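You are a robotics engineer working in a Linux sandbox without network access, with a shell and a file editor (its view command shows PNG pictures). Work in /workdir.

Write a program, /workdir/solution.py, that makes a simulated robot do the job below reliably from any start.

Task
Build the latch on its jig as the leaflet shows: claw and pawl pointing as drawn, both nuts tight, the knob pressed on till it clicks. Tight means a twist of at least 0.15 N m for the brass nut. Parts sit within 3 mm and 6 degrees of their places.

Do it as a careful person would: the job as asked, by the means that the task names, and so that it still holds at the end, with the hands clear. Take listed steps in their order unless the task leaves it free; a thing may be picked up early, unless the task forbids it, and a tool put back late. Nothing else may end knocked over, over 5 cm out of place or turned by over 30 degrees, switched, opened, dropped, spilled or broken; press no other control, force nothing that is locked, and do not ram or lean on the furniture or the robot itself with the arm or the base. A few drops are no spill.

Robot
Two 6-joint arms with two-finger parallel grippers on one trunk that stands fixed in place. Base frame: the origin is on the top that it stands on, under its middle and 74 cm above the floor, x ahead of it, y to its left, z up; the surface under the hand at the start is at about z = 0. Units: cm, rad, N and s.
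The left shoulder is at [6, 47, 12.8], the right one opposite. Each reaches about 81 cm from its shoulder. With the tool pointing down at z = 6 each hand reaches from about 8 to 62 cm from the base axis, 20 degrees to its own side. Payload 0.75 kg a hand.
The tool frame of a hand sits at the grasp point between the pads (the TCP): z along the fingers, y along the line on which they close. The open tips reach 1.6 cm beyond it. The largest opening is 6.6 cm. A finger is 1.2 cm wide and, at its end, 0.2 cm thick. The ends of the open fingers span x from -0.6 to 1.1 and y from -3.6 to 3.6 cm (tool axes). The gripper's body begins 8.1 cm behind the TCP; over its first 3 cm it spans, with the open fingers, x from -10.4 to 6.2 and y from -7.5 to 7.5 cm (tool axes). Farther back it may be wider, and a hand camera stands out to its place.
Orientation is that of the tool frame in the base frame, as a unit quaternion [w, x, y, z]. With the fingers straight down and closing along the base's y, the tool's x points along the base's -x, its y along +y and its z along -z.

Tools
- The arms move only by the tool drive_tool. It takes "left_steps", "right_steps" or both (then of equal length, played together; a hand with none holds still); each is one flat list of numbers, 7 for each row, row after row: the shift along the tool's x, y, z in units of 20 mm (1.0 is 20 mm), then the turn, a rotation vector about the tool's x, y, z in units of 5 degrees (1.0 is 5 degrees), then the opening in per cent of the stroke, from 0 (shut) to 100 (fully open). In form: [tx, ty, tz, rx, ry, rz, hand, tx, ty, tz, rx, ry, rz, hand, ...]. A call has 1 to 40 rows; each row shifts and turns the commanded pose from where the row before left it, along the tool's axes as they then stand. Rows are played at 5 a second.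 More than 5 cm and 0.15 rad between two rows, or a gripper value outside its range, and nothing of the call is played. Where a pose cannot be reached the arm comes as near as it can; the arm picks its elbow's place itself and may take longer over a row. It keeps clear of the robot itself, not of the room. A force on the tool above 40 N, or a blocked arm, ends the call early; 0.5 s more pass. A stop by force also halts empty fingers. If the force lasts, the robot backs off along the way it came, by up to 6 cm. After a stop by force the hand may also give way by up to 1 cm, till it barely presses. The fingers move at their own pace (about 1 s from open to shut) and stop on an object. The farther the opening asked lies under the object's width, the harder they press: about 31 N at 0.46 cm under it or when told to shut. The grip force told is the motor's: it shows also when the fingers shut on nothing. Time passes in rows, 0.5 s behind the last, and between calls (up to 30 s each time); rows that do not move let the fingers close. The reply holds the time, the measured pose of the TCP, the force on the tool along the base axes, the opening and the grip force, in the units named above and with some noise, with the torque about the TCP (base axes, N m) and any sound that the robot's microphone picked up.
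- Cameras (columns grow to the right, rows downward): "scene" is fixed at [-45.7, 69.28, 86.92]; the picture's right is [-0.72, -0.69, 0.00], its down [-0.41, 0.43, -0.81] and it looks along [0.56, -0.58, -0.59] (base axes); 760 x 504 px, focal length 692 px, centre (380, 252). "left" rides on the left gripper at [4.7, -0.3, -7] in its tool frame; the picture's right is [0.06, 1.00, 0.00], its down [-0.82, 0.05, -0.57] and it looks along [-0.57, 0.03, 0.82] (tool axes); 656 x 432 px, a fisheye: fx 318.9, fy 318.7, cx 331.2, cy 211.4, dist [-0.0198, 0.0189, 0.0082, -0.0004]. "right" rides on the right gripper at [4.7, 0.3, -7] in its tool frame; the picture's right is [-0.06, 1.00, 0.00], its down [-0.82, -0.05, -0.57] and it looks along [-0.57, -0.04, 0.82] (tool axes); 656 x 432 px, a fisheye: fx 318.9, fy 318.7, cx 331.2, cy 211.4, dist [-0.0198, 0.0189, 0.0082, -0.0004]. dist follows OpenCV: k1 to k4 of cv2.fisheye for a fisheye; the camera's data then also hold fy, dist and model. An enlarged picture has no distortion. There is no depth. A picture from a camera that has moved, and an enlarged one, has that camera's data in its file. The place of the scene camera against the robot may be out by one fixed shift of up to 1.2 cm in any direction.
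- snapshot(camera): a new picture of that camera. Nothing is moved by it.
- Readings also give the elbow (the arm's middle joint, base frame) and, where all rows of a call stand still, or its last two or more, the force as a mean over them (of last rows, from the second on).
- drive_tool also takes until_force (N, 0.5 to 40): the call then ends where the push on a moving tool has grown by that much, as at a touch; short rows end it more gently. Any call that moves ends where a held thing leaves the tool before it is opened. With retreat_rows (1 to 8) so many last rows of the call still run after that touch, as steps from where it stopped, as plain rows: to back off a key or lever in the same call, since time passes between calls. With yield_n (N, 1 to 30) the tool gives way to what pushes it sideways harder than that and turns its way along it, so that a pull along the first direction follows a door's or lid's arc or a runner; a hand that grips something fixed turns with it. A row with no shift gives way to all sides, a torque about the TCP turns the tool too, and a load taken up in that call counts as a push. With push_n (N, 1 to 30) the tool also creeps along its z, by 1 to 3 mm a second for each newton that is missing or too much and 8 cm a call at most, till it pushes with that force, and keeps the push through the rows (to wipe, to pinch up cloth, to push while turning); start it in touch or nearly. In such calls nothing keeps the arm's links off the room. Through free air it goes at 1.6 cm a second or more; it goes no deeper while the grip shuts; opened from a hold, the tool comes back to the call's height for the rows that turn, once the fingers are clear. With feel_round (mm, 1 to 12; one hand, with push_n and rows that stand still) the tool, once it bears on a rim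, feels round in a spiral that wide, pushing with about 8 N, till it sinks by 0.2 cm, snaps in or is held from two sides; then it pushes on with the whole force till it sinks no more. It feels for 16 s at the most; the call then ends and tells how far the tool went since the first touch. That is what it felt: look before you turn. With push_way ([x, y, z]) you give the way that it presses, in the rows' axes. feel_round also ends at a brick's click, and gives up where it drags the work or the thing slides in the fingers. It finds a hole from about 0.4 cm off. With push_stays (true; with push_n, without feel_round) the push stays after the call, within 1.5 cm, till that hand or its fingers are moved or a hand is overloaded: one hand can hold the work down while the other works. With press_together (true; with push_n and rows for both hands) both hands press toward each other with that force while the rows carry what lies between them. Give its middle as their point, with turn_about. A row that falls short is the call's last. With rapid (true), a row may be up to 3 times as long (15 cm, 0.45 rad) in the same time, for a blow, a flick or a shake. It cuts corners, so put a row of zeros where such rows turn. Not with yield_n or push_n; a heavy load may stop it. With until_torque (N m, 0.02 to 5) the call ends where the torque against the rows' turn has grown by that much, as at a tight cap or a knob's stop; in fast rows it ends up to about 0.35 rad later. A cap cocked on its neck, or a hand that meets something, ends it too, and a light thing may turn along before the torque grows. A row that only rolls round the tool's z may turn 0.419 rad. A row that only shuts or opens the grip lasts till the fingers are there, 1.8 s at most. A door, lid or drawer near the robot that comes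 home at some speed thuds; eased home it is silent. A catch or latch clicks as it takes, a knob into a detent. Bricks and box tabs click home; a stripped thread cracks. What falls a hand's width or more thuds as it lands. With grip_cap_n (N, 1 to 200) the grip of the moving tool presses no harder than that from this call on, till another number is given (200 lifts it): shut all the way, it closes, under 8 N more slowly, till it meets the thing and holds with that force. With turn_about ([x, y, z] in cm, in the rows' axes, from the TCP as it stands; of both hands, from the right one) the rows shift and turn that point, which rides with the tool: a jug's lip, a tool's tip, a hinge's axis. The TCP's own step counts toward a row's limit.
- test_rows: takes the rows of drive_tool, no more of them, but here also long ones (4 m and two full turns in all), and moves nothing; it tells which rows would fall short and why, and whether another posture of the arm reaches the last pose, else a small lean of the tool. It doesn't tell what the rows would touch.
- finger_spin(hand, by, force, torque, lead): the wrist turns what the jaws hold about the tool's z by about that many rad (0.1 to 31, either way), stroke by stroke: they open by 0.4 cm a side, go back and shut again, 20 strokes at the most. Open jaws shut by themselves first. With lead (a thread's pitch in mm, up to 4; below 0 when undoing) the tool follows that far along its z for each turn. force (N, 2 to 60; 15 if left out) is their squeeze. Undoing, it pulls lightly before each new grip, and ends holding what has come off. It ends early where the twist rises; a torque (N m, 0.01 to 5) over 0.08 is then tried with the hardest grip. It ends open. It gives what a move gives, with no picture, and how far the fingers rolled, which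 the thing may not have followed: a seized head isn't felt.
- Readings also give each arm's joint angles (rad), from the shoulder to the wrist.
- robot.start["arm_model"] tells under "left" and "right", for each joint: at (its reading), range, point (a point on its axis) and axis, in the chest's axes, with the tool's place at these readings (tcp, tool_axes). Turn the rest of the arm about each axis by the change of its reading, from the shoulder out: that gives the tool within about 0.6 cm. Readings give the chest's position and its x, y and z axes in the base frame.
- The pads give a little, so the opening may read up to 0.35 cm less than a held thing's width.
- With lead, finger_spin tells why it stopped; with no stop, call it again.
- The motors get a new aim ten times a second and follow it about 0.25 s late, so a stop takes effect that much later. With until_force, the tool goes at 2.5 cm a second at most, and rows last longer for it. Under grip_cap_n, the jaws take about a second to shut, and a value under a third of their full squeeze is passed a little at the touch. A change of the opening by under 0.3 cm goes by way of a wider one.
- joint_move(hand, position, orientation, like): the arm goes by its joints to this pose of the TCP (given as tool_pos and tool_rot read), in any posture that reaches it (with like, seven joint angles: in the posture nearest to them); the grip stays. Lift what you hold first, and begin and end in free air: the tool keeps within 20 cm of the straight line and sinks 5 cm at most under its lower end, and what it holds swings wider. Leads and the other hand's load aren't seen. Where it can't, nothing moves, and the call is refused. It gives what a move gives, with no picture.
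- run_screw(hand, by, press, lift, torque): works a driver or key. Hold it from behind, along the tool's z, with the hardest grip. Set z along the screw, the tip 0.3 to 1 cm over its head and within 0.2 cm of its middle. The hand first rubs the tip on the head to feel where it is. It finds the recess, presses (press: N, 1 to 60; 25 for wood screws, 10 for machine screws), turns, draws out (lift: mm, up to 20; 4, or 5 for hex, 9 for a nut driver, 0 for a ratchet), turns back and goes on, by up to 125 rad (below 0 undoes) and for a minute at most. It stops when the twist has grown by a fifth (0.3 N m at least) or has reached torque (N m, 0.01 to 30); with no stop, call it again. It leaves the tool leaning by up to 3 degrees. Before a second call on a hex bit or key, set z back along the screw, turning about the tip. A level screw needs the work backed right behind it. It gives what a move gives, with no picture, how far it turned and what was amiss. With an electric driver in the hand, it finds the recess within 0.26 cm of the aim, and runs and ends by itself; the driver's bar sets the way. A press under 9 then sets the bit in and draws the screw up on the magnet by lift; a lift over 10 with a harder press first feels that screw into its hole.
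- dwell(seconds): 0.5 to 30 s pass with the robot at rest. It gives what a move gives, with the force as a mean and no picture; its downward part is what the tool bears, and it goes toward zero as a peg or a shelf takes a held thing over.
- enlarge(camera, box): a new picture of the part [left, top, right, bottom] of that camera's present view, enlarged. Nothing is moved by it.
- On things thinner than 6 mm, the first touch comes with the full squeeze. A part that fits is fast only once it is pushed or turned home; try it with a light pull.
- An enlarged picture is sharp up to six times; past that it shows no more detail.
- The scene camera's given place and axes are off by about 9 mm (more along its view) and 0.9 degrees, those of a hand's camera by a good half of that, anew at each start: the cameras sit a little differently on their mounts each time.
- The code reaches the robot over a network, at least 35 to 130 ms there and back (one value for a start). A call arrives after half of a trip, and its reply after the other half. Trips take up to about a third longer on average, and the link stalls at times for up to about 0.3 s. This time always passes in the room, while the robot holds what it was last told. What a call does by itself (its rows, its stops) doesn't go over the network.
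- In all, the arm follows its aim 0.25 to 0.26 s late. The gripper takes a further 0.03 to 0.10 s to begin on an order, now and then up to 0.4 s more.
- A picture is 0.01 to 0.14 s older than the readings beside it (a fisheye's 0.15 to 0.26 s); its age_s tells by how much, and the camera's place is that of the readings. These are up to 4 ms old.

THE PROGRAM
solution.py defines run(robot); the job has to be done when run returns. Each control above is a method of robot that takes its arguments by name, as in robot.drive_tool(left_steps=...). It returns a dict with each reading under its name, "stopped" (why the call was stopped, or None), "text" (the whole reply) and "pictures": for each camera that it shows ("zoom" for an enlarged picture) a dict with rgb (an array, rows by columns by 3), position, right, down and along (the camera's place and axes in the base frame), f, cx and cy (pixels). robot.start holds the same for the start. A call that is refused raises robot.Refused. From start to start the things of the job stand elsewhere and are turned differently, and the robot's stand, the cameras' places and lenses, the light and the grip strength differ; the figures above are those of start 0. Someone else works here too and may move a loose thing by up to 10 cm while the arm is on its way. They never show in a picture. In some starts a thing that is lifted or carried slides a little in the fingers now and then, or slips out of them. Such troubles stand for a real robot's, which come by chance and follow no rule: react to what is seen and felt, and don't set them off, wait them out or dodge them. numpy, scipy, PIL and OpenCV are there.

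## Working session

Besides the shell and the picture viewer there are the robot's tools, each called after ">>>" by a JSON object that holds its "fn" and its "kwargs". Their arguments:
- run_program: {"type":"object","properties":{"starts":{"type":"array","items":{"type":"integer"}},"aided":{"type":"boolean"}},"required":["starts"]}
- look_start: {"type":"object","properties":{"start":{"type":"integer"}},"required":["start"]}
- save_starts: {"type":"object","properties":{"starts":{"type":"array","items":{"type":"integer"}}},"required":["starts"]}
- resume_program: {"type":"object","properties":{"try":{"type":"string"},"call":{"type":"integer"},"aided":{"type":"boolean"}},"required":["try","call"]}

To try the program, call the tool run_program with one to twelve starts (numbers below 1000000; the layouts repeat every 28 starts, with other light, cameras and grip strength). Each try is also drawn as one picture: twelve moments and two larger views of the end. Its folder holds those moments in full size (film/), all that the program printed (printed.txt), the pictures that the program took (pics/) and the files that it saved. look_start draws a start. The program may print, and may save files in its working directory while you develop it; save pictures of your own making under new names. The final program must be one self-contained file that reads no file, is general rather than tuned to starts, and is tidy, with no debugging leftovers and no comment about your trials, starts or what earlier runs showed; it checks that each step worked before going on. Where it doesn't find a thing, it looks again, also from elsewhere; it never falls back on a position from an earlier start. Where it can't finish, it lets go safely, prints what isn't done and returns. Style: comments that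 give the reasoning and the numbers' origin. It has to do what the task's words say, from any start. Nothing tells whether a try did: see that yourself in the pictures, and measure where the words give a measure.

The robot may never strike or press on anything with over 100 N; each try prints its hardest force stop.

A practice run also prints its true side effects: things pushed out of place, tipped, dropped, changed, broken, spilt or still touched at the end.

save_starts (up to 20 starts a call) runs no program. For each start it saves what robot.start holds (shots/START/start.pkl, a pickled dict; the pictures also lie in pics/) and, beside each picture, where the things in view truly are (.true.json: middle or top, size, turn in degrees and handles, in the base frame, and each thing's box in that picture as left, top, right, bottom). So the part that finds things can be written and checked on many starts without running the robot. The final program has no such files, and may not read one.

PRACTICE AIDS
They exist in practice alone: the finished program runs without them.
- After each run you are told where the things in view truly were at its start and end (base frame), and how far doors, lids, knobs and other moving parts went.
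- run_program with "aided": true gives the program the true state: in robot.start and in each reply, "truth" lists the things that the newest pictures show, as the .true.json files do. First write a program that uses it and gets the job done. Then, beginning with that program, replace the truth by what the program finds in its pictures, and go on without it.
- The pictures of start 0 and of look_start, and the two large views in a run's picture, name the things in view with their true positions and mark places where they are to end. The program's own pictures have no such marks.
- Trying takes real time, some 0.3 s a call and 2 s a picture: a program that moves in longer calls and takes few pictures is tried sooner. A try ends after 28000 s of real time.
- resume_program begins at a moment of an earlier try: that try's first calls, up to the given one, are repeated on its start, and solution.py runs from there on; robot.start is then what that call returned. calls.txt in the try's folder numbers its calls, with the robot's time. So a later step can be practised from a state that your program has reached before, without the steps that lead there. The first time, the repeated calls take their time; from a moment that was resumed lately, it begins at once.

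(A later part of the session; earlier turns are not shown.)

>>> {"fn": "run_program", "kwargs": {"starts": [268,282,260,261,262,263,264,265,266,267,269,270], "aided": true}}

```text
start 268: the program ran to its end; ended at 292 s after 91 calls; force stops 0; side effects: none; picture: runs/044_start268/film.png
truly, at the start (base frame, cm): latch bracket middle [31.2, 17.1, 1.1], turned 103.0 degrees; pivot bolt middle [41.7, -2.6, 1.8], turned 74.0 degrees; pivot bolt middle [17.3, -8.9, 1.8], turned 110.0 degrees; forked claw middle [21.2, -27.5, 0.4], turned 119.0 degrees; latch pawl middle [35.4, -10.8, 1.0], turned 45.0 degrees; cover strap middle [45.7, -25.0, 1.4], turned -87.0 degrees; brass nut middle [33.3, -18.3, 0.8], turned -80.0 degrees; brass nut middle [40.2, -31.6, 0.8], turned -48.0 degrees; release knob middle [21.1, -2.7, 1.3], turned -23.0 degrees; bracket rest middle [38.3, 20.8, 0.6], turned -78.0 degrees; leaflet middle [56.7, 2.6, 13.3], turned -88.0 degrees; strap rest middle [45.7, -25.0, 0.6], turned -87.0 degrees
truly, at the end (base frame, cm): latch bracket middle [31.2, 17.1, 1.1], turned 103.0 degrees; pivot bolt middle [41.7, -2.6, 1.8], turned 74.0 degrees; pivot bolt middle [17.3, -8.9, 1.8], turned 110.0 degrees; forked claw middle [21.2, -27.5, 0.4], turned 119.0 degrees; latch pawl middle [35.4, -10.8, 1.0], turned 45.0 degrees; cover strap middle [45.7, -25.0, 1.4], turned -87.0 degrees; brass nut middle [33.3, -18.3, 0.8], turned -80.0 degrees; brass nut middle [40.2, -31.6, 0.8], turned -48.0 degrees; release knob middle [21.1, -2.7, 1.3], turned -23.0 degrees; bracket rest middle [38.3, 20.8, 0.6], turned -78.0 degrees; strap rest middle [45.7, -25.0, 0.6], turned -87.0 degrees; leaflet middle [56.7, 2.6,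 13.3], turned -88.0 degrees

start 282: the program ran to its end; ended at 318 s after 99 calls; force stops 0; side effects: none; picture: runs/044_start282/film.png
truly, at the start (base frame, cm): latch bracket middle [36.8, 29.7, 1.7], turned -7.0 degrees; pivot bolt middle [20.4, 12.3, 1.8], turned -38.0 degrees; pivot bolt middle [15.1, 15.8, 1.8], turned 108.0 degrees; forked claw middle [25.1, 4.3, 0.4], turned -99.0 degrees; latch pawl middle [29.8, -16.9, 1.0], turned -9.0 degrees; cover strap middle [44.4, -23.2, 1.4], turned -91.0 degrees; brass nut middle [44.9, -4.3, 0.8], turned 179.0 degrees; brass nut middle [37.0, -5.8, 0.8], turned 167.0 degrees; release knob middle [38.3, -11.8, 1.3], turned -146.0 degrees; bracket rest middle [35.2, 21.2, 0.6], turned -73.0 degrees; strap rest middle [44.4, -23.2, 0.6], turned -91.0 degrees; leaflet middle [59.6, 6.8, 13.3], turned -90.0 degrees
truly, at the end (base frame, cm): latch bracket middle [36.8, 29.7, 1.7], turned -7.0 degrees; pivot bolt middle [20.4, 12.3, 1.8], turned -38.0 degrees; pivot bolt middle [15.1, 15.8, 1.8], turned 108.0 degrees; forked claw middle [25.1, 4.3, 0.4], turned -99.0 degrees; latch pawl middle [29.8, -16.9, 1.0], turned -9.0 degrees; cover strap middle [44.4, -23.2, 1.4], turned -91.0 degrees; brass nut middle [44.9, -4.3, 0.8], turned 179.0 degrees; brass nut middle [37.0, -5.8, 0.8], turned 167.0 degrees; release knob middle [38.3, -11.8, 1.3], turned -146.0 degrees; strap rest middle [44.4, -23.2, 0.6], turned -91.0 degrees; leaflet middle [59.6, 6.8, 13.3], turned -90.0 degrees; bracket rest middle [35.2, 21.2, 0.6], turned -73.0 degrees

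start 260: the program ran to its end; ended at 227 s after 76 calls; force stops 0; side effects: none; picture: runs/044_start260/film.png
truly, at the start (base frame, cm): latch bracket middle [22.9, 27.6, 1.6], turned -105.0 degrees; pivot bolt middle [29.9, 12.2, 1.8], turned -69.0 degrees; pivot bolt middle [20.7, 1.8, 1.8], turned 160.0 degrees; forked claw middle [25.9, -20.2, 0.4], turned 89.0 degrees; latch pawl middle [38.6, -44.7, 1.0], turned 130.0 degrees; cover strap middle [40.8, -26.5, 1.4], turned -125.0 degrees; brass nut middle [25.0, -37.7, 0.8], turned -98.0 degrees; brass nut middle [24.3, -29.2, 0.8], turned 20.0 degrees; release knob middle [37.1, 5.8, 1.3], turned -100.0 degrees; strap rest middle [40.8, -26.5, 0.6], turned -125.0 degrees; leaflet middle [53.1, 3.7, 13.3], turned -93.0 degrees; bracket rest middle [32.3, 27.6, 0.6], turned -54.0 degrees
truly, at the end (base frame, cm): latch bracket middle [22.9, 27.6, 1.6], turned -105.0 degrees; pivot bolt middle [29.9, 12.2, 1.8], turned -69.0 degrees; pivot bolt middle [20.7, 1.8, 1.8], turned 160.0 degrees; forked claw middle [25.9, -20.2, 0.4], turned 89.0 degrees; latch pawl middle [38.6, -44.7, 1.0], turned 130.0 degrees; cover strap middle [40.8, -26.5, 1.4], turned -125.0 degrees; brass nut middle [25.0, -37.7, 0.8], turned -98.0 degrees; brass nut middle [24.3, -29.2, 0.8], turned 20.0 degrees; release knob middle [37.1, 5.8, 1.3], turned -100.0 degrees; leaflet middle [53.1, 3.7, 13.3], turned -93.0 degrees; bracket rest middle [32.3, 27.6, 0.6], turned -54.0 degrees; strap rest middle [40.8, -26.5, 0.6], turned -125.0 degrees

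start 261: the program ran to its end; ended at 274 s after 74 calls; force stops 0; side effects: none; picture: runs/044_start261/film.png
truly, at the start (base frame, cm): latch bracket middle [18.9, 23.2, 2.3], turned -91.0 degrees; pivot bolt middle [29.7, 20.2, 1.8], turned -67.0 degrees; pivot bolt middle [9.8, 4.8, 1.8], turned -102.0 degrees; forked claw middle [37.3, 11.2, 0.4], turned 45.0 degrees; latch pawl middle [15.5, -11.5, 1.0], turned 173.0 degrees; cover strap middle [29.7, -15.4, 1.4], turned -99.0 degrees; brass nut middle [17.6, 7.2, 0.8], turned -131.0 degrees; brass nut middle [15.8, -27.1, 0.8], turned -159.0 degrees; release knob middle [13.7, -1.3, 1.3], turned 115.0 degrees; strap rest middle [29.7, -15.4, 0.6], turned -99.0 degrees; leaflet middle [52.5, 4.7, 13.3], turned -90.0 degrees; bracket rest middle [14.7, 24.2, 0.6], turned -65.0 degrees
truly, at the end (base frame, cm): latch bracket middle [18.9, 23.2, 2.3], turned -91.0 degrees; pivot bolt middle [29.7, 20.2, 1.8], turned -67.0 degrees; pivot bolt middle [9.8, 4.8, 1.8], turned -102.0 degrees; forked claw middle [37.3, 11.2, 0.4], turned 45.0 degrees; latch pawl middle [15.5, -11.5, 1.0], turned 173.0 degrees; cover strap middle [29.7, -15.4, 1.4], turned -99.0 degrees; brass nut middle [17.6, 7.2, 0.8], turned -131.0 degrees; brass nut middle [15.8, -27.1, 0.8], turned -159.0 degrees; release knob middle [13.7, -1.3, 1.3], turned 115.0 degrees; strap rest middle [29.7, -15.4, 0.6], turned -99.0 degrees; bracket rest middle [14.7, 24.2, 0.6], turned -65.0 degrees; leaflet middle [52.5, 4.7, 13.3], turned -90.0 degrees

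start 262: the program ran to its end; ended at 245 s after 74 calls; force stops 0; side effects: none; picture: runs/044_start262/film.png
truly, at the start (base frame, cm): latch bracket middle [26.9, 12.3, 2.0], turned 149.0 degrees; pivot bolt middle [11.4, -0.9, 1.8], turned -14.0 degrees; pivot bolt middle [41.4, -0.7, 1.8], turned -99.0 degrees; forked claw middle [20.2, -2.2, 0.4], turned 99.0 degrees; latch pawl middle [32.4, -22.2, 1.0], turned 22.0 degrees; cover strap middle [39.5, -36.6, 1.4], turned -72.0 degrees; brass nut middle [23.9, -17.7, 0.8], turned -100.0 degrees; brass nut middle [18.7, -12.3, 0.8], turned -25.0 degrees; release knob middle [26.3, -31.5, 1.3], turned 131.0 degrees; strap rest middle [39.5, -36.6, 0.6], turned -72.0 degrees; leaflet middle [54.9, -15.3, 13.3], turned -87.0 degrees; bracket rest middle [23.4, 17.7, 0.6], turned -99.0 degrees
truly, at the end (base frame, cm): latch bracket middle [26.9, 12.3, 2.0], turned 149.0 degrees; pivot bolt middle [11.4, -0.9, 1.8], turned -14.0 degrees; pivot bolt middle [41.4, -0.7, 1.8], turned -99.0 degrees; forked claw middle [20.2, -2.2, 0.4], turned 99.0 degrees; latch pawl middle [32.4, -22.2, 1.0], turned 22.0 degrees; cover strap middle [39.5, -36.6, 1.4], turned -72.0 degrees; brass nut middle [23.9, -17.7, 0.8], turned -100.0 degrees; brass nut middle [18.7, -12.3, 0.8], turned -25.0 degrees; release knob middle [26.3, -31.5, 1.3], turned 131.0 degrees; strap rest middle [39.5, -36.6, 0.6], turned -72.0 degrees; leaflet middle [54.9, -15.3, 13.3], turned -87.0 degrees; bracket rest middle [23.4, 17.7, 0.6], turned -99.0 degrees

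start 263: the program ran to its end; ended at 192 s after 71 calls; force stops 0; side effects: none; picture: runs/044_start263/film.png
truly, at the start (base frame, cm): latch bracket middle [22.0, 23.6, 1.6], turned -26.0 degrees; pivot bolt middle [12.7, -10.2, 1.8], turned -31.0 degrees; pivot bolt middle [39.1, 10.2, 1.8], turned -111.0 degrees; forked claw middle [44.4, -47.2, 0.4], turned 150.0 degrees; latch pawl middle [23.5, -45.6, 1.0], turned -6.0 degrees; cover strap middle [44.7, -34.8, 1.4], turned -112.0 degrees; brass nut middle [18.3, -1.5, 0.8], turned 64.0 degrees; brass nut middle [19.8, -11.1, 0.8], turned 97.0 degrees; release knob middle [31.6, -29.9, 1.3], turned -91.0 degrees; strap rest middle [44.7, -34.8, 0.6], turned -112.0 degrees; leaflet middle [56.2, -3.1, 13.3], turned -91.0 degrees; bracket rest middle [29.6, 26.1, 0.6], turned -66.0 degrees
truly, at the end (base frame, cm): latch bracket middle [22.0, 23.6, 1.6], turned -26.0 degrees; pivot bolt middle [12.7, -10.2, 1.8], turned -31.0 degrees; pivot bolt middle [39.1, 10.2, 1.8], turned -111.0 degrees; forked claw middle [44.4, -47.2, 0.4], turned 150.0 degrees; latch pawl middle [23.5, -45.6, 1.0], turned -6.0 degrees; cover strap middle [44.7, -34.8, 1.4], turned -112.0 degrees; brass nut middle [18.3, -1.5, 0.8], turned 64.0 degrees; brass nut middle [19.8, -11.1, 0.8], turned 97.0 degrees; release knob middle [31.6, -29.9, 1.3], turned -91.0 degrees; strap rest middle [44.7, -34.8, 0.6], turned -112.0 degrees; bracket rest middle [29.6, 26.1, 0.6], turned -66.0 degrees; leaflet middle [56.2, -3.1, 13.3], turned -91.0 degrees

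start 264: the program ran to its end; ended at 324 s after 109 calls; force stops 0; side effects: none; picture: runs/044_start264/film.png
truly, at the start (base frame, cm): latch bracket middle [30.4, 14.6, 1.1], turned -170.0 degrees; pivot bolt middle [24.2, -35.0, 1.8], turned -175.0 degrees; pivot bolt middle [21.9, -20.5, 1.8], turned 95.0 degrees; forked claw middle [12.3, -30.0, 0.4], turned 16.0 degrees; latch pawl middle [25.2, -53.5, 1.0], turned 161.0 degrees; cover strap middle [31.9, -28.5, 1.4], turned -115.0 degrees; brass nut middle [36.3, 4.7, 0.8], turned 56.0 degrees; brass nut middle [12.8, -13.4, 0.8], turned -171.0 degrees; release knob middle [18.6, -26.5, 1.3], turned -65.0 degrees; strap rest middle [31.9, -28.5, 0.6], turned -115.0 degrees
truly, at the end (base frame, cm): latch bracket middle [30.4, 14.6, 1.1], turned -170.0 degrees; pivot bolt middle [21.9, -20.5, 1.8], turned 95.0 degrees; forked claw middle [12.3, -30.0, 0.4], turned 16.0 degrees; latch pawl middle [25.2, -53.5, 1.0], turned 161.0 degrees; cover strap middle [31.9, -28.5, 1.4], turned -115.0 degrees; brass nut middle [36.3, 4.7, 0.8], turned 56.0 degrees; brass nut middle [12.8, -13.4, 0.8], turned -171.0 degrees; release knob middle [18.6, -26.5, 1.3], turned -65.0 degrees; strap rest middle [31.9, -28.5, 0.6], turned -115.0 degrees; bracket rest middle [21.8, 9.9, 0.6], turned -89.0 degrees; leaflet middle [57.4, -16.5, 13.3], turned -91.0 degrees

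start 265: the program ran to its end; ended at 253 s after 82 calls; force stops 0; side effects: none; picture: runs/044_start265/film.png
truly, at the start (base frame, cm): latch bracket middle [38.3, 36.1, 2.3], turned 141.0 degrees; pivot bolt middle [26.9, 10.8, 1.8], turned -156.0 degrees; pivot bolt middle [26.3, 4.9, 1.8], turned 58.0 degrees; forked claw middle [39.5, -27.4, 0.4], turned -78.0 degrees; latch pawl middle [25.7, -2.1, 1.0], turned -158.0 degrees; cover strap middle [30.7, -20.0, 1.4], turned -64.0 degrees; brass nut middle [16.9, -34.0, 0.8], turned 75.0 degrees; brass nut middle [41.0, 15.4, 0.8], turned -15.0 degrees; release knob middle [30.5, 19.6, 1.3], turned 177.0 degrees; strap rest middle [30.7, -20.0, 0.6], turned -64.0 degrees; bracket rest middle [35.8, 34.1, 0.6], turned -87.0 degrees; leaflet middle [61.0, 7.4, 13.3], turned -90.0 degrees
truly, at the end (base frame, cm): latch bracket middle [38.3, 36.1, 2.3], turned 141.0 degrees; pivot bolt middle [26.9, 10.8, 1.8], turned -156.0 degrees; pivot bolt middle [26.3, 4.9, 1.8], turned 58.0 degrees; forked claw middle [39.5, -27.4, 0.4], turned -78.0 degrees; latch pawl middle [25.7, -2.1, 1.0], turned -158.0 degrees; cover strap middle [30.7, -20.0, 1.4], turned -64.0 degrees; brass nut middle [16.9, -34.0, 0.8], turned 75.0 degrees; brass nut middle [41.0, 15.4, 0.8], turned -15.0 degrees; release knob middle [30.5, 19.6, 1.3], turned 177.0 degrees; bracket rest middle [35.8, 34.1, 0.6], turned -87.0 degrees; strap rest middle [30.7, -20.0, 0.6], turned -64.0 degrees; leaflet middle [61.0, 7.4, 13.3], turned -90.0 degrees

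start 266: the program ran to its end; ended at 574 s after 185 calls; force stops 0; side effects: none; picture: runs/044_start266/film.png
truly, at the start (base frame, cm): latch bracket middle [18.7, 7.9, 1.5], turned -147.0 degrees; pivot bolt middle [41.6, 8.1, 1.8], turned 70.0 degrees; pivot bolt middle [30.0, 17.5, 1.8], turned -167.0 degrees; forked claw middle [20.4, 3.2, 0.4], turned 73.0 degrees; latch pawl middle [19.7, -32.2, 1.0], turned 141.0 degrees; cover strap middle [32.0, -12.4, 1.4], turned -70.0 degrees; brass nut middle [39.6, -14.7, 0.8], turned -90.0 degrees; brass nut middle [41.9, -35.3, 0.8], turned 131.0 degrees; release knob middle [7.3, -4.9, 1.3], turned -95.0 degrees; strap rest middle [32.0, -12.4, 0.6], turned -70.0 degrees; leaflet middle [57.4, 3.0, 13.3], turned -90.0 degrees; bracket rest middle [33.0, 30.0, 0.6], turned -90.0 degrees
truly, at the end (base frame, cm): latch bracket middle [18.7, 7.9, 1.5], turned -147.0 degrees; pivot bolt middle [41.6, 8.1, 1.8], turned 70.0 degrees; pivot bolt middle [30.0, 17.5, 1.8], turned -167.0 degrees; forked claw middle [20.4, 3.2, 0.4], turned 73.0 degrees; cover strap middle [32.0, -12.4, 1.4], turned -70.0 degrees; brass nut middle [39.6, -14.7, 0.8], turned -90.0 degrees; brass nut middle [41.9, -35.3, 0.8], turned 131.0 degrees; release knob middle [7.3, -4.9, 1.3], turned -95.0 degrees; strap rest middle [32.0, -12.4, 0.6], turned -70.0 degrees; bracket rest middle [33.0, 30.0, 0.6], turned -90.0 degrees

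start 267: the program ran to its end; ended at 264 s after 83 calls; force stops 0; side effects: none; picture: runs/044_start267/film.png
truly, at the start (base frame, cm): latch bracket middle [42.2, 28.4, 2.3], turned -102.0 degrees; pivot bolt middle [34.3, -19.7, 1.8], turned -55.0 degrees; pivot bolt middle [25.6, -10.1, 1.8], turned 158.0 degrees; forked claw middle [16.0, 0.3, 0.4], turned -75.0 degrees; latch pawl middle [24.0, -16.8, 1.0], turned -173.0 degrees; cover strap middle [32.1, -30.9, 1.4], turned -57.0 degrees; brass nut middle [4.9, 11.4, 0.8], turned 12.0 degrees; brass nut middle [10.2, -26.5, 0.8], turned -33.0 degrees; release knob middle [18.2, -26.9, 1.3], turned -164.0 degrees; bracket rest middle [44.1, 24.6, 0.6], turned -113.0 degrees; strap rest middle [32.1, -30.9, 0.6], turned -57.0 degrees; leaflet middle [55.1, -7.9, 13.3], turned -89.0 degrees
truly, at the end (base frame, cm): latch bracket middle [42.2, 28.4, 2.3], turned -102.0 degrees; pivot bolt middle [34.3, -19.7, 1.8], turned -55.0 degrees; pivot bolt middle [25.6, -10.1, 1.8], turned 158.0 degrees; forked claw middle [16.0, 0.3, 0.4], turned -75.0 degrees; latch pawl middle [24.0, -16.8, 1.0], turned -173.0 degrees; cover strap middle [32.1, -30.9, 1.4], turned -57.0 degrees; brass nut middle [10.2, -26.5, 0.8], turned -33.0 degrees; release knob middle [18.2, -26.9, 1.3], turned -164.0 degrees; strap rest middle [32.1, -30.9, 0.6], turned -57.0 degrees; bracket rest middle [44.1, 24.6, 0.6], turned -113.0 degrees; leaflet middle [55.1, -7.9, 13.3], turned -89.0 degrees

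start 269: the program ran to its end; ended at 233 s after 74 calls; force stops 0; side effects: none; picture: runs/044_start269/film.png
truly, at the start (base frame, cm): latch bracket middle [15.9, 25.5, 1.1], turned 113.0 degrees; pivot bolt middle [11.0, -6.7, 1.8], turned -78.0 degrees; pivot bolt middle [17.1, -8.9, 1.8], turned 75.0 degrees; forked claw middle [31.7, 17.8, 0.4], turned 145.0 degrees; latch pawl middle [5.8, -22.9, 1.0], turned -91.0 degrees; cover strap middle [28.9, -14.3, 1.4], turned -78.0 degrees; brass nut middle [37.4, -29.9, 0.8], turned -176.0 degrees; brass nut middle [22.1, 6.4, 0.8], turned 159.0 degrees; release knob middle [25.9, 13.6, 1.3], turned -3.0 degrees; strap rest middle [28.9, -14.3, 0.6], turned -78.0 degrees; bracket rest middle [33.0, 30.0, 0.6], turned -90.0 degrees; leaflet middle [57.4, 1.5, 13.3], turned -89.0 degrees
truly, at the end (base frame, cm): latch bracket middle [15.9, 25.5, 1.1], turned 113.0 degrees; pivot bolt middle [11.0, -6.7, 1.8], turned -78.0 degrees; pivot bolt middle [17.1, -8.9, 1.8], turned 75.0 degrees; forked claw middle [31.7, 17.8, 0.4], turned 145.0 degrees; latch pawl middle [5.8, -22.9, 1.0], turned -91.0 degrees; cover strap middle [28.9, -14.3, 1.4], turned -78.0 degrees; brass nut middle [37.4, -29.9, 0.8], turned -176.0 degrees; brass nut middle [22.1, 6.4, 0.8], turned 159.0 degrees; release knob middle [25.9, 13.6, 1.3], turned -3.0 degrees; bracket rest middle [33.0, 30.0, 0.6], turned -90.0 degrees; strap rest middle [28.9, -14.3, 0.6], turned -78.0 degrees; leaflet middle [57.4, 1.5, 13.3], turned -89.0 degrees

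start 270: the program ran to its end; ended at 239 s after 79 calls; force stops 0; side effects: none; picture: runs/044_start270/film.png
truly, at the start (base frame, cm): latch bracket middle [17.6, 18.7, 1.1], turned -178.0 degrees; pivot bolt middle [22.1, 3.6, 1.8], turned 150.0 degrees; pivot bolt middle [43.6, 12.8, 1.8], turned 171.0 degrees; forked claw middle [50.2, -35.1, 0.4], turned 82.0 degrees; latch pawl middle [11.7, -14.6, 1.0], turned 13.0 degrees; cover strap middle [40.5, -17.1, 1.4], turned -52.0 degrees; brass nut middle [42.9, 1.0, 0.8], turned 57.0 degrees; brass nut middle [20.1, -22.3, 0.8], turned -99.0 degrees; release knob middle [25.5, -17.8, 1.3], turned 129.0 degrees; strap rest middle [40.5, -17.1, 0.6], turned -52.0 degrees; bracket rest middle [33.0, 25.0, 0.6], turned -90.0 degrees; leaflet middle [57.4, -2.0, 13.3], turned -90.0 degrees
truly, at the end (base frame, cm): latch bracket middle [17.6, 18.7, 1.1], turned -178.0 degrees; pivot bolt middle [22.1, 3.6, 1.8], turned 150.0 degrees; pivot bolt middle [43.6, 12.8, 1.8], turned 171.0 degrees; forked claw middle [50.2, -35.1, 0.4], turned 82.0 degrees; latch pawl middle [11.7, -14.6, 1.0], turned 13.0 degrees; cover strap middle [40.5, -17.1, 1.4], turned -52.0 degrees; brass nut middle [42.9, 1.0, 0.8], turned 57.0 degrees; brass nut middle [20.1, -22.3, 0.8], turned -99.0 degrees; release knob middle [25.5, -17.8, 1.3], turned 129.0 degrees; strap rest middle [40.5, -17.1, 0.6], turned -52.0 degrees; bracket rest middle [33.0, 25.0, 0.6], turned -90.0 degrees; leaflet middle [57.4, -2.0, 13.3], turned -90.0 degrees
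```

```bash
cd /workdir; grep -h "LOSE" runs/044_start*/log.txt | wc -l; for d in runs/044_start*; do grep "LOSE\|trouble" $d/log.txt | awk -v s=${d: -3} '{ if ($5>30 || /NOT|not known|trouble/ || ($(NF-2)-$NF)^2>64) print s, $0 }'; done; echo; grep -h "patch knob" runs/044_start*/log.txt | awk '{k=$1; a[k]=a[k] " " int($4) ":" $6} END{for(k in a) print a[k]}' | sort | head -50
```

```text
108
262   147 LOSE claw took 31 [ 0.3 -0.1  0. ] tilt 0 was 0
262   178 LOSE bolt took 31 [ 0.2  0.5 -0. ] tilt 0 was 0
264   278 LOSE knob took 77 [-0.   0.2  0. ] tilt 0 was 0
266   416 LOSE claw took 187 [-0.5 -1.1  0. ] tilt 0 was 0
266   509 LOSE knob took 80 [ 0.8 -0.7  0. ] tilt 0 was 0
268   184 LOSE knob took 96 [0.7 1.1 0. ] tilt 0 was 0
282   269 LOSE knob took 91 [-0.   0.2 -0. ] tilt 0 was 0

 0:0.74 86:0.56 180:0.81
 0:0.78 180:0.78
 0:0.80 86:0.62 180:0.80
 0:0.81 180:0.78
 0:0.82 180:0.85
 0:0.83
 0:0.83 180:0.82
 0:0.83 180:0.88
 0:0.84 86:0.60 180:0.78
 0:0.85 86:0.56 180:0.81
 0:0.86 180:0.77
 0:0.86 180:0.88
 0:0.86 86:0.58 180:0.71
 0:0.86 86:0.59 180:0.69
 0:0.87 86:0.61 180:0.71
 0:0.88 180:0.82
 0:0.88 86:0.56 180:0.73
 0:0.89 180:0.78
 0:0.89 86:0.56 180:0.87 0:0.86 86:0.59 180:0.69
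 0:0.90
 0:0.90
 0:0.90 0:0.96
 0:0.90 180:0.85
 0:0.90 86:0.57 180:0.82
 0:0.91
 0:0.91 180:0.77
 0:0.91 180:0.84
 0:0.91 86:0.60 180:0.77
 0:0.92 86:0.66 180:0.63
 0:0.93 180:0.82
 0:0.93 180:0.84
 0:0.93 86:0.55 180:0.82
 0:0.94 86:0.56 180:0.81
 0:0.95
 0:0.95
 0:0.95 0:0.92
 0:0.95 180:0.83
 0:0.95 86:0.62 180:0.73
 0:0.96
 0:0.96 86:0.56 180:0.85
 0:0.97
 0:0.97 180:0.83
 0:0.97 180:0.83
 0:0.97 180:0.85
 0:0.97 180:0.86
 0:0.97 180:0.87
 0:0.97 180:0.87
 0:0.97 180:0.87
 0:0.97 180:0.87
```

```bash
cd /workdir; awk '/LOSE pawl/{f=1} /LOSE claw/{print; f=0} f' runs/044_start266/log.txt | cut -c1-140 | grep -v "jig ok"; echo; awk '/LOSE pawl/{f=1} /LOSE bolt/{print; f=0} f' runs/044_start262/log.txt | cut -c1-140 | grep -v "jig ok"
```

```text
  228 LOSE pawl took 8 [ 4.8  2.7 -0. ] tilt 0 was 0
  228 RECOVER Missing('the claw is lost from sight')
  401 patch claw 0.00 12.00 0.78 0.61
  401 patch claw 0.00 36.00 0.70 0.71
  401 patch claw 180.00 12.00 0.70 0.68
  401   v37 r claw ok sup 0.81 shown 0.60 sur 0 [ 1.25  3.62 -2.45] [ 0.34 -0.51 -0.38] post 0.81 | true [-2.   3.8 -9.9] yaw 3 tilt 0
  416 STRAYED claw 0.67 0.82
  416   v38 l claw ok sup 0.82 shown 0.25 sur 2 [  0.13   4.06 -10.28] [1.68 0.5  2.57] post 0.84 | true [-2.  -0.3 -0.1] yaw 0 tilt 0
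  416 LOSE claw took 187 [-0.5 -1.1  0. ] tilt 0 was 0

  115 LOSE pawl took 8 [0.6 0.2 0. ] tilt 0 was 0
  115 RECOVER Missing('the claw is lost from sight')
  130 patch claw 0.00 0.00 0.87 1.00
  130   v19 l claw ok sup 0.88 shown 1.00 sur 0 [-0.13  0.15 -1.27] [0.   0.01 0.03] post 0.88 | true [ 2.2  2.4 -0.2] yaw 1 tilt 0
  147   v20 r claw ok sup 0.83 shown 1.00 sur 2 [-0.82 -0.05  1.55] [0.07 0.01 0.19] post 0.82 | true [ 2.2  2.4 -0.2] yaw 1 tilt 0
  147 LOSE claw took 31 [ 0.3 -0.1  0. ] tilt 0 was 0
  147 RECOVER Missing('the bolt is lost from sight')
  165 patch bolt 0.00 0.00 0.80 1.00
  165   v21 l bolt ok sup 0.82 shown 1.00 sur 0 [-0.05  0.09 -0.4 ] [ 0.    0.   -0.16] post 0.81 | true [ 1.9  0.4 -0.5] yaw 2 tilt 0
  178   v22 l bolt ok sup 0.78 shown 1.00 sur 2 [-0.71 -0.48 -0.66] [0.06 0.12 0.12] post 0.76 | true [ 2.1  0.8 -0.5] yaw 2 tilt 0
  178 LOSE bolt took 31 [ 0.2  0.5 -0. ] tilt 0 was 0
```

```bash
cd /workdir; python3 final.py; md5sum solution.py old/final_043.py; tail -14 solution.py
```

```text
word 1243 # Finding the things: patches of the right colour say where to try a shape, its edges say whether it is there.
unused {}
2289 lines
7491c17b928d258c6d64c612b60913dc  solution.py
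7491c17b928d258c6d64c612b60913dc  old/final_043.py
                arm.set_opening(max(arm.opening + SPARE * (arm.grip == 0), 20))
                self.park(arm)


def run(robot):
    builder = Builder(robot)
    try:
        builder.build()
    except Exception as trouble:  # whatever it was, the hands must end up empty and clear
        left = [step.name for step in STEPS if step.name not in builder.fitted]
        print(f'Not done: {trouble}. Not fitted: {", ".join(left) or "nothing"}.')
        with contextlib.suppress(Trouble):
            builder.free_hands()
    builder.withdraw()
```

>>> {"fn": "run_program", "kwargs": {"starts": [284,285,286,287,288,289,290,291,292,293,294,295]}}

```text
start 284: the program ran to its end; ended at 1166 s after 621 calls; force stops 0; side effects: none; picture: runs/045_start284/film.png
truly, at the start (base frame, cm): latch bracket middle [35.3, 29.9, 2.3], turned 170.0 degrees; pivot bolt middle [35.7, -13.7, 1.8], turned -112.0 degrees; pivot bolt middle [36.8, 14.4, 1.8], turned 59.0 degrees; forked claw middle [47.7, -32.6, 0.4], turned 172.0 degrees; latch pawl middle [36.1, -41.4, 1.0], turned 138.0 degrees; cover strap middle [32.3, -30.8, 1.4], turned -67.0 degrees; brass nut middle [10.1, 9.7, 0.8], turned -78.0 degrees; brass nut middle [45.3, -17.6, 0.8], turned 67.0 degrees; release knob middle [43.5, 8.7, 1.3], turned 101.0 degrees; bracket rest middle [32.5, 30.1, 0.6], turned -108.0 degrees; strap rest middle [32.3, -30.8, 0.6], turned -67.0 degrees; leaflet middle [62.4, -2.0, 13.3], turned -90.0 degrees
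truly, at the end (base frame, cm): latch bracket middle [38.5, -1.9, 4.1], turned -91.0 degrees; pivot bolt middle [38.3, -5.7, 4.0], turned 146.0 degrees; pivot bolt middle [37.6, 1.1, 4.0], turned -154.0 degrees; forked claw middle [36.6, -5.5, 3.7], turned -92.0 degrees; latch pawl middle [38.9, 0.1, 4.3], turned -90.0 degrees; cover strap middle [37.9, -2.3, 4.3], turned 96.0 degrees; brass nut middle [37.6, 1.1, 5.3], turned 163.0 degrees; brass nut middle [38.3, -5.7, 5.3], turned 67.0 degrees; release knob middle [40.4, 2.9, 5.4], turned -169.0 degrees; bracket rest middle [32.5, 30.1, 0.6], turned -108.0 degrees; strap rest middle [32.2, -30.9, 0.6], turned -67.0 degrees

start 285: the program ran to its end; ended at 1042 s after 606 calls; force stops 0; side effects: none; picture: runs/045_start285/film.png
truly, at the start (base frame, cm): latch bracket middle [28.5, 0.5, 1.6], turned -33.0 degrees; pivot bolt middle [20.5, 22.7, 1.8], turned 49.0 degrees; pivot bolt middle [39.0, 20.2, 1.8], turned -95.0 degrees; forked claw middle [23.4, -19.5, 0.4], turned -131.0 degrees; latch pawl middle [34.9, -30.4, 1.0], turned 42.0 degrees; cover strap middle [44.8, -18.9, 1.4], turned -113.0 degrees; brass nut middle [41.1, 15.2, 0.8], turned -69.0 degrees; brass nut middle [42.0, -8.7, 0.8], turned -142.0 degrees; release knob middle [26.7, 21.9, 1.3], turned -32.0 degrees; bracket rest middle [38.0, 30.0, 0.6], turned -90.0 degrees; strap rest middle [44.8, -18.9, 0.6], turned -113.0 degrees; leaflet middle [61.5, 4.3, 13.3], turned -93.0 degrees
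truly, at the end (base frame, cm): latch bracket middle [38.5, 3.1, 4.1], turned -90.0 degrees; pivot bolt middle [37.6, 6.1, 4.0], turned -34.0 degrees; pivot bolt middle [38.3, -0.7, 4.0], turned -34.0 degrees; forked claw middle [36.6, -0.5, 3.7], turned -91.0 degrees; latch pawl middle [38.9, 5.1, 4.3], turned -89.0 degrees; cover strap middle [37.9, 2.7, 4.3], turned 95.0 degrees; brass nut middle [37.6, 6.1, 5.3], turned 47.0 degrees; brass nut middle [38.3, -0.7, 5.3], turned 13.0 degrees; release knob middle [40.4, 8.0, 5.4], turned 42.0 degrees; bracket rest middle [38.0, 30.0, 0.6], turned -90.0 degrees; strap rest middle [44.8, -19.0, 0.6], turned -113.0 degrees

start 286: the program ran to its end; ended at 1269 s after 808 calls; force stops 0; side effects: none; picture: runs/045_start286/film.png
truly, at the start (base frame, cm): latch bracket middle [19.9, 9.2, 1.8], turned -116.0 degrees; pivot bolt middle [10.2, -4.2, 1.8], turned -18.0 degrees; pivot bolt middle [32.2, -6.8, 1.8], turned -62.0 degrees; forked claw middle [20.0, -49.7, 0.4], turned -22.0 degrees; latch pawl middle [24.3, -21.1, 1.0], turned -175.0 degrees; cover strap middle [22.9, -37.7, 1.4], turned -92.0 degrees; brass nut middle [5.4, -17.5, 0.8], turned 114.0 degrees; brass nut middle [30.9, -0.4, 0.8], turned 172.0 degrees; release knob middle [8.4, -13.2, 1.3], turned 112.0 degrees; strap rest middle [22.9, -37.7, 0.6], turned -92.0 degrees; leaflet middle [47.4, -7.0, 13.3], turned -90.0 degrees
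truly, at the end (base frame, cm): latch bracket middle [23.5, -6.9, 4.1], turned -90.0 degrees; pivot bolt middle [22.6, -3.9, 4.0], turned -154.0 degrees; forked claw middle [21.6, -10.5, 3.7], turned -89.0 degrees; latch pawl middle [23.9, -4.9, 4.3], turned -91.0 degrees; cover strap middle [22.9, -7.3, 4.3], turned -84.0 degrees; brass nut middle [22.6, -3.9, 5.3], turned 100.0 degrees; brass nut middle [23.3, -10.7, 5.3], turned 129.0 degrees; release knob middle [25.4, -2.2, 5.4], turned -9.0 degrees; strap rest middle [22.8, -37.7, 0.6], turned -92.0 degrees; bracket rest middle [16.4, 15.2, 0.6], turned -60.0 degrees; leaflet middle [47.4, -7.0, 13.3], turned -90.0 degrees

start 287: the program ran to its end; ended at 1256 s after 719 calls; force stops 0; side effects: none; picture: runs/045_start287/film.png
truly, at the start (base frame, cm): latch bracket middle [21.3, 10.9, 1.1], turned -50.0 degrees; pivot bolt middle [34.8, 3.8, 1.8], turned 23.0 degrees; pivot bolt middle [46.3, -10.5, 1.8], turned -155.0 degrees; forked claw middle [28.8, -29.4, 0.4], turned -172.0 degrees; latch pawl middle [44.5, -44.4, 1.0], turned -70.0 degrees; cover strap middle [40.3, -22.4, 1.4], turned -99.0 degrees; brass nut middle [42.1, 4.8, 0.8], turned -164.0 degrees; brass nut middle [19.3, -16.5, 0.8], turned 171.0 degrees; release knob middle [45.9, -22.3, 1.3], turned -175.0 degrees; bracket rest middle [30.9, 17.8, 0.6], turned -91.0 degrees; strap rest middle [40.3, -22.4, 0.6], turned -99.0 degrees; leaflet middle [61.1, -7.4, 13.3], turned -86.0 degrees
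truly, at the end (base frame, cm): latch bracket middle [38.5, -6.9, 4.1], turned -91.0 degrees; pivot bolt middle [38.3, -10.7, 4.0], turned -95.0 degrees; pivot bolt middle [37.6, -3.9, 4.0], turned 145.0 degrees; forked claw middle [36.6, -10.5, 3.7], turned -91.0 degrees; latch pawl middle [38.9, -4.8, 4.3], turned -88.0 degrees; cover strap middle [37.9, -7.3, 4.3], turned -84.0 degrees; brass nut middle [38.3, -10.7, 5.3], turned -162.0 degrees; brass nut middle [37.6, -3.9, 5.3], turned 120.0 degrees; release knob middle [40.3, -2.0, 5.4], turned -101.0 degrees; strap rest middle [40.3, -22.5, 0.6], turned -99.0 degrees; bracket rest middle [30.9, 17.8, 0.6], turned -91.0 degrees

start 288: the program ran to its end; ended at 1112 s after 569 calls; force stops 0; side effects: none; picture: runs/045_start288/film.png
truly, at the start (base frame, cm): latch bracket middle [22.9, 27.6, 1.6], turned -105.0 degrees; pivot bolt middle [29.9, 12.2, 1.8], turned -69.0 degrees; pivot bolt middle [20.7, 1.8, 1.8], turned 160.0 degrees; forked claw middle [25.9, -20.2, 0.4], turned 89.0 degrees; latch pawl middle [38.6, -44.7, 1.0], turned 130.0 degrees; cover strap middle [40.8, -26.5, 1.4], turned -125.0 degrees; brass nut middle [25.0, -37.7, 0.8], turned -98.0 degrees; brass nut middle [24.3, -29.2, 0.8], turned 20.0 degrees; release knob middle [37.1, 5.8, 1.3], turned -100.0 degrees; leaflet middle [53.1, 3.7, 13.3], turned -93.0 degrees; strap rest middle [40.8, -26.5, 0.6], turned -125.0 degrees; bracket rest middle [32.3, 27.6, 0.6], turned -54.0 degrees
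truly, at the end (base frame, cm): latch bracket middle [33.4, -6.9, 4.1], turned -90.0 degrees; pivot bolt middle [33.3, -10.7, 4.0], turned -34.0 degrees; pivot bolt middle [32.6, -3.9, 4.0], turned -34.0 degrees; forked claw middle [31.6, -10.5, 3.7], turned -91.0 degrees; latch pawl middle [33.9, -4.9, 4.3], turned -88.0 degrees; cover strap middle [32.9, -7.3, 4.3], turned 96.0 degrees; brass nut middle [32.6, -3.9, 5.3], turned -86.0 degrees; brass nut middle [33.3, -10.7, 5.3], turned -26.0 degrees; release knob middle [35.3, -2.0, 5.4], turned -114.0 degrees; bracket rest middle [32.2, 27.6, 0.6], turned -54.0 degrees; strap rest middle [40.7, -26.5, 0.6], turned -125.0 degrees

start 289: the program ran to its end; ended at 1040 s after 594 calls; force stops 0; side effects: none; picture: runs/045_start289/film.png
truly, at the start (base frame, cm): latch bracket middle [18.9, 23.2, 2.3], turned -91.0 degrees; pivot bolt middle [29.7, 20.2, 1.8], turned -67.0 degrees; pivot bolt middle [9.8, 4.8, 1.8], turned -102.0 degrees; forked claw middle [37.3, 11.2, 0.4], turned 45.0 degrees; latch pawl middle [15.5, -11.5, 1.0], turned 173.0 degrees; cover strap middle [29.7, -15.4, 1.4], turned -99.0 degrees; brass nut middle [17.6, 7.2, 0.8], turned -131.0 degrees; brass nut middle [15.8, -27.1, 0.8], turned -159.0 degrees; release knob middle [13.7, -1.3, 1.3], turned 115.0 degrees; leaflet middle [52.5, 4.7, 13.3], turned -90.0 degrees; strap rest middle [29.7, -15.4, 0.6], turned -99.0 degrees; bracket rest middle [14.7, 24.2, 0.6], turned -65.0 degrees
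truly, at the end (base frame, cm): latch bracket middle [28.5, 3.0, 4.1], turned -90.0 degrees; pivot bolt middle [27.6, 6.1, 4.0], turned -150.0 degrees; forked claw middle [26.6, -0.5, 3.7], turned -90.0 degrees; latch pawl middle [28.9, 5.1, 4.3], turned -90.0 degrees; cover strap middle [27.9, 2.7, 4.3], turned -84.0 degrees; brass nut middle [27.6, 6.1, 5.3], turned 127.0 degrees; brass nut middle [28.3, -0.7, 5.3], turned 164.0 degrees; release knob middle [30.4, 7.9, 5.4], turned -36.0 degrees; bracket rest middle [14.7, 24.2, 0.6], turned -65.0 degrees; strap rest middle [29.7, -15.4, 0.6], turned -100.0 degrees

start 290: the program ran to its end; ended at 1023 s after 582 calls; force stops 0; side effects: none; picture: runs/045_start290/film.png
truly, at the start (base frame, cm): latch bracket middle [26.9, 12.3, 2.0], turned 149.0 degrees; pivot bolt middle [11.4, -0.9, 1.8], turned -14.0 degrees; pivot bolt middle [41.4, -0.7, 1.8], turned -99.0 degrees; forked claw middle [20.2, -2.2, 0.4], turned 99.0 degrees; latch pawl middle [32.4, -22.2, 1.0], turned 22.0 degrees; cover strap middle [39.5, -36.6, 1.4], turned -72.0 degrees; brass nut middle [23.9, -17.7, 0.8], turned -100.0 degrees; brass nut middle [18.7, -12.3, 0.8], turned -25.0 degrees; release knob middle [26.3, -31.5, 1.3], turned 131.0 degrees; bracket rest middle [23.4, 17.7, 0.6], turned -99.0 degrees; strap rest middle [39.5, -36.6, 0.6], turned -72.0 degrees; leaflet middle [54.9, -15.3, 13.3], turned -87.0 degrees
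truly, at the end (base frame, cm): latch bracket middle [33.4, -6.9, 4.1], turned -90.0 degrees; pivot bolt middle [32.6, -3.9, 4.0], turned -150.0 degrees; pivot bolt middle [33.3, -10.7, 4.0], turned 146.0 degrees; forked claw middle [31.6, -10.5, 3.7], turned -91.0 degrees; latch pawl middle [33.9, -5.0, 4.3], turned -91.0 degrees; cover strap middle [33.0, -7.3, 4.3], turned -84.0 degrees; brass nut middle [33.3, -10.7, 5.3], turned 113.0 degrees; brass nut middle [32.6, -3.9, 5.3], turned -126.0 degrees; release knob middle [35.4, -2.2, 5.4], turned -50.0 degrees; strap rest middle [39.5, -36.7, 0.6], turned -72.0 degrees; bracket rest middle [23.4, 17.7, 0.6], turned -98.0 degrees; leaflet middle [54.9, -15.3, 13.3], turned -87.0 degrees

start 291: the program ran to its end; ended at 1341 s after 720 calls; force stops 0; side effects: none; picture: runs/045_start291/film.png
truly, at the start (base frame, cm): latch bracket middle [22.0, 23.6, 1.6], turned -26.0 degrees; pivot bolt middle [12.7, -10.2, 1.8], turned -31.0 degrees; pivot bolt middle [39.1, 10.2, 1.8], turned -111.0 degrees; forked claw middle [44.4, -47.2, 0.4], turned 150.0 degrees; latch pawl middle [23.5, -45.6, 1.0], turned -6.0 degrees; cover strap middle [44.7, -34.8, 1.4], turned -112.0 degrees; brass nut middle [18.3, -1.5, 0.8], turned 64.0 degrees; brass nut middle [19.8, -11.1, 0.8], turned 97.0 degrees; release knob middle [31.6, -29.9, 1.3], turned -91.0 degrees; leaflet middle [56.2, -3.1, 13.3], turned -91.0 degrees; strap rest middle [44.7, -34.8, 0.6], turned -112.0 degrees; bracket rest middle [29.6, 26.1, 0.6], turned -66.0 degrees
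truly, at the end (base frame, cm): latch bracket middle [33.4, -6.9, 4.1], turned -90.0 degrees; pivot bolt middle [32.6, -3.9, 4.0], turned 26.0 degrees; pivot bolt middle [33.3, -10.7, 4.0], turned -154.0 degrees; forked claw middle [31.5, -10.5, 3.7], turned -91.0 degrees; latch pawl middle [33.9, -4.9, 4.3], turned -91.0 degrees; cover strap middle [32.9, -7.3, 4.3], turned 96.0 degrees; brass nut middle [32.6, -3.9, 5.3], turned 102.0 degrees; brass nut middle [33.3, -10.7, 5.3], turned -145.0 degrees; release knob middle [35.4, -2.1, 5.4], turned 0.0 degrees; strap rest middle [44.7, -34.8, 0.6], turned -112.0 degrees; bracket rest middle [29.6, 26.1, 0.6], turned -66.0 degrees

start 292: the program ran to its end; ended at 1038 s after 637 calls; force stops 0; side effects: none; picture: runs/045_start292/film.png
truly, at the start (base frame, cm): latch bracket middle [30.4, 14.6, 1.1], turned -170.0 degrees; pivot bolt middle [24.2, -35.0, 1.8], turned -175.0 degrees; pivot bolt middle [21.9, -20.5, 1.8], turned 95.0 degrees; forked claw middle [12.3, -30.0, 0.4], turned 16.0 degrees; latch pawl middle [25.2, -53.5, 1.0], turned 161.0 degrees; cover strap middle [31.9, -28.5, 1.4], turned -115.0 degrees; brass nut middle [36.3, 4.7, 0.8], turned 56.0 degrees; brass nut middle [12.8, -13.4, 0.8], turned -171.0 degrees; release knob middle [18.5, -26.5, 1.3], turned -65.0 degrees; strap rest middle [31.9, -28.5, 0.6], turned -115.0 degrees; leaflet middle [57.4, -16.5, 13.3], turned -91.0 degrees
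truly, at the end (base frame, cm): latch bracket middle [33.5, -11.9, 4.1], turned -90.0 degrees; pivot bolt middle [32.6, -8.9, 4.0], turned -154.0 degrees; pivot bolt middle [33.3, -15.7, 4.0], turned 85.0 degrees; forked claw middle [31.6, -15.5, 3.7], turned -89.0 degrees; latch pawl middle [33.9, -9.9, 4.3], turned -89.0 degrees; cover strap middle [32.9, -12.3, 4.3], turned -84.0 degrees; brass nut middle [33.3, -15.7, 5.3], turned -112.0 degrees; brass nut middle [32.6, -8.9, 5.3], turned -136.0 degrees; release knob middle [35.4, -7.1, 5.4], turned -111.0 degrees; strap rest middle [31.8, -28.5, 0.6], turned -115.0 degrees; leaflet middle [57.4, -16.5, 13.3], turned -91.0 degrees; bracket rest middle [21.8, 9.9, 0.6], turned -89.0 degrees

start 293: the program ran to its end; ended at 1016 s after 599 calls; force stops 0; side effects: none; picture: runs/045_start293/film.png
truly, at the start (base frame, cm): latch bracket middle [38.3, 36.1, 2.3], turned 141.0 degrees; pivot bolt middle [26.9, 10.8, 1.8], turned -156.0 degrees; pivot bolt middle [26.3, 4.9, 1.8], turned 58.0 degrees; forked claw middle [39.5, -27.4, 0.4], turned -78.0 degrees; latch pawl middle [25.7, -2.1, 1.0], turned -158.0 degrees; cover strap middle [30.7, -20.0, 1.4], turned -64.0 degrees; brass nut middle [16.9, -34.0, 0.8], turned 75.0 degrees; brass nut middle [41.0, 15.4, 0.8], turned -15.0 degrees; release knob middle [30.5, 19.6, 1.3], turned 177.0 degrees; strap rest middle [30.7, -20.0, 0.6], turned -64.0 degrees; bracket rest middle [35.8, 34.1, 0.6], turned -87.0 degrees; leaflet middle [61.0, 7.4, 13.3], turned -90.0 degrees
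truly, at the end (base frame, cm): latch bracket middle [38.5, 3.1, 4.1], turned -91.0 degrees; pivot bolt middle [37.6, 6.1, 4.0], turned -154.0 degrees; pivot bolt middle [38.3, -0.7, 4.0], turned 25.0 degrees; forked claw middle [36.6, -0.5, 3.7], turned -92.0 degrees; latch pawl middle [38.9, 5.1, 4.3], turned -89.0 degrees; cover strap middle [37.9, 2.7, 4.3], turned 96.0 degrees; brass nut middle [38.3, -0.7, 5.3], turned 106.0 degrees; brass nut middle [37.6, 6.1, 5.3], turned -104.0 degrees; release knob middle [40.4, 7.9, 5.4], turned -3.0 degrees; bracket rest middle [35.8, 34.1, 0.6], turned -87.0 degrees; strap rest middle [30.7, -20.1, 0.6], turned -64.0 degrees

start 294: the program ran to its end; ended at 1246 s after 684 calls; force stops 0; side effects: none; picture: runs/045_start294/film.png
truly, at the start (base frame, cm): latch bracket middle [18.7, 7.9, 1.5], turned -147.0 degrees; pivot bolt middle [41.6, 8.1, 1.8], turned 70.0 degrees; pivot bolt middle [30.0, 17.5, 1.8], turned -167.0 degrees; forked claw middle [20.4, 3.2, 0.4], turned 73.0 degrees; latch pawl middle [19.7, -32.2, 1.0], turned 141.0 degrees; cover strap middle [32.0, -12.4, 1.4], turned -70.0 degrees; brass nut middle [39.6, -14.7, 0.8], turned -90.0 degrees; brass nut middle [41.9, -35.3, 0.8], turned 131.0 degrees; release knob middle [7.3, -4.9, 1.3], turned -95.0 degrees; strap rest middle [32.0, -12.4, 0.6], turned -70.0 degrees; leaflet middle [57.4, 3.0, 13.3], turned -90.0 degrees; bracket rest middle [33.0, 30.0, 0.6], turned -90.0 degrees
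truly, at the end (base frame, cm): latch bracket middle [33.6, 3.0, 4.1], turned -91.0 degrees; pivot bolt middle [33.3, -0.7, 4.0], turned 25.0 degrees; pivot bolt middle [32.6, 6.1, 4.0], turned 26.0 degrees; forked claw middle [31.6, -0.5, 3.7], turned -91.0 degrees; latch pawl middle [33.9, 5.1, 4.3], turned -89.0 degrees; cover strap middle [32.9, 2.7, 4.3], turned 96.0 degrees; brass nut middle [32.6, 6.1, 5.3], turned -92.0 degrees; brass nut middle [33.3, -0.7, 5.3], turned 178.0 degrees; release knob middle [35.4, 8.0, 5.4], turned -21.0 degrees; bracket rest middle [33.0, 30.0, 0.6], turned -90.0 degrees; strap rest middle [31.9, -12.5, 0.6], turned -70.0 degrees

start 295: the program ran to its end; ended at 1100 s after 655 calls; force stops 0; side effects: none; picture: runs/045_start295/film.png
truly, at the start (base frame, cm): latch bracket middle [42.3, 28.3, 2.3], turned -102.0 degrees; pivot bolt middle [34.3, -19.7, 1.8], turned -55.0 degrees; pivot bolt middle [25.6, -10.1, 1.8], turned 158.0 degrees; forked claw middle [16.0, 0.3, 0.4], turned -75.0 degrees; latch pawl middle [24.0, -16.9, 1.0], turned -173.0 degrees; cover strap middle [32.1, -30.9, 1.4], turned -57.0 degrees; brass nut middle [4.9, 11.4, 0.8], turned 12.0 degrees; brass nut middle [10.2, -26.5, 0.8], turned -33.0 degrees; release knob middle [18.2, -26.9, 1.3], turned -164.0 degrees; strap rest middle [32.1, -30.9, 0.6], turned -57.0 degrees; bracket rest middle [44.1, 24.6, 0.6], turned -113.0 degrees; leaflet middle [55.1, -8.0, 13.3], turned -89.0 degrees
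truly, at the end (base frame, cm): latch bracket middle [33.4, -2.0, 4.1], turned -90.0 degrees; pivot bolt middle [32.6, 1.1, 4.0], turned 86.0 degrees; pivot bolt middle [33.3, -5.7, 4.0], turned -33.0 degrees; forked claw middle [31.6, -5.6, 3.7], turned -90.0 degrees; latch pawl middle [33.9, 0.1, 4.3], turned -90.0 degrees; cover strap middle [33.0, -2.3, 4.3], turned -84.0 degrees; brass nut middle [32.6, 1.1, 5.3], turned 70.0 degrees; brass nut middle [33.3, -5.7, 5.3], turned 3.0 degrees; release knob middle [35.4, 2.9, 5.4], turned 29.0 degrees; strap rest middle [32.0, -31.0, 0.6], turned -56.0 degrees; bracket rest middle [44.1, 24.6, 0.6], turned -112.0 degrees; leaflet middle [55.1, -8.0, 13.3], turned -89.0 degrees
```

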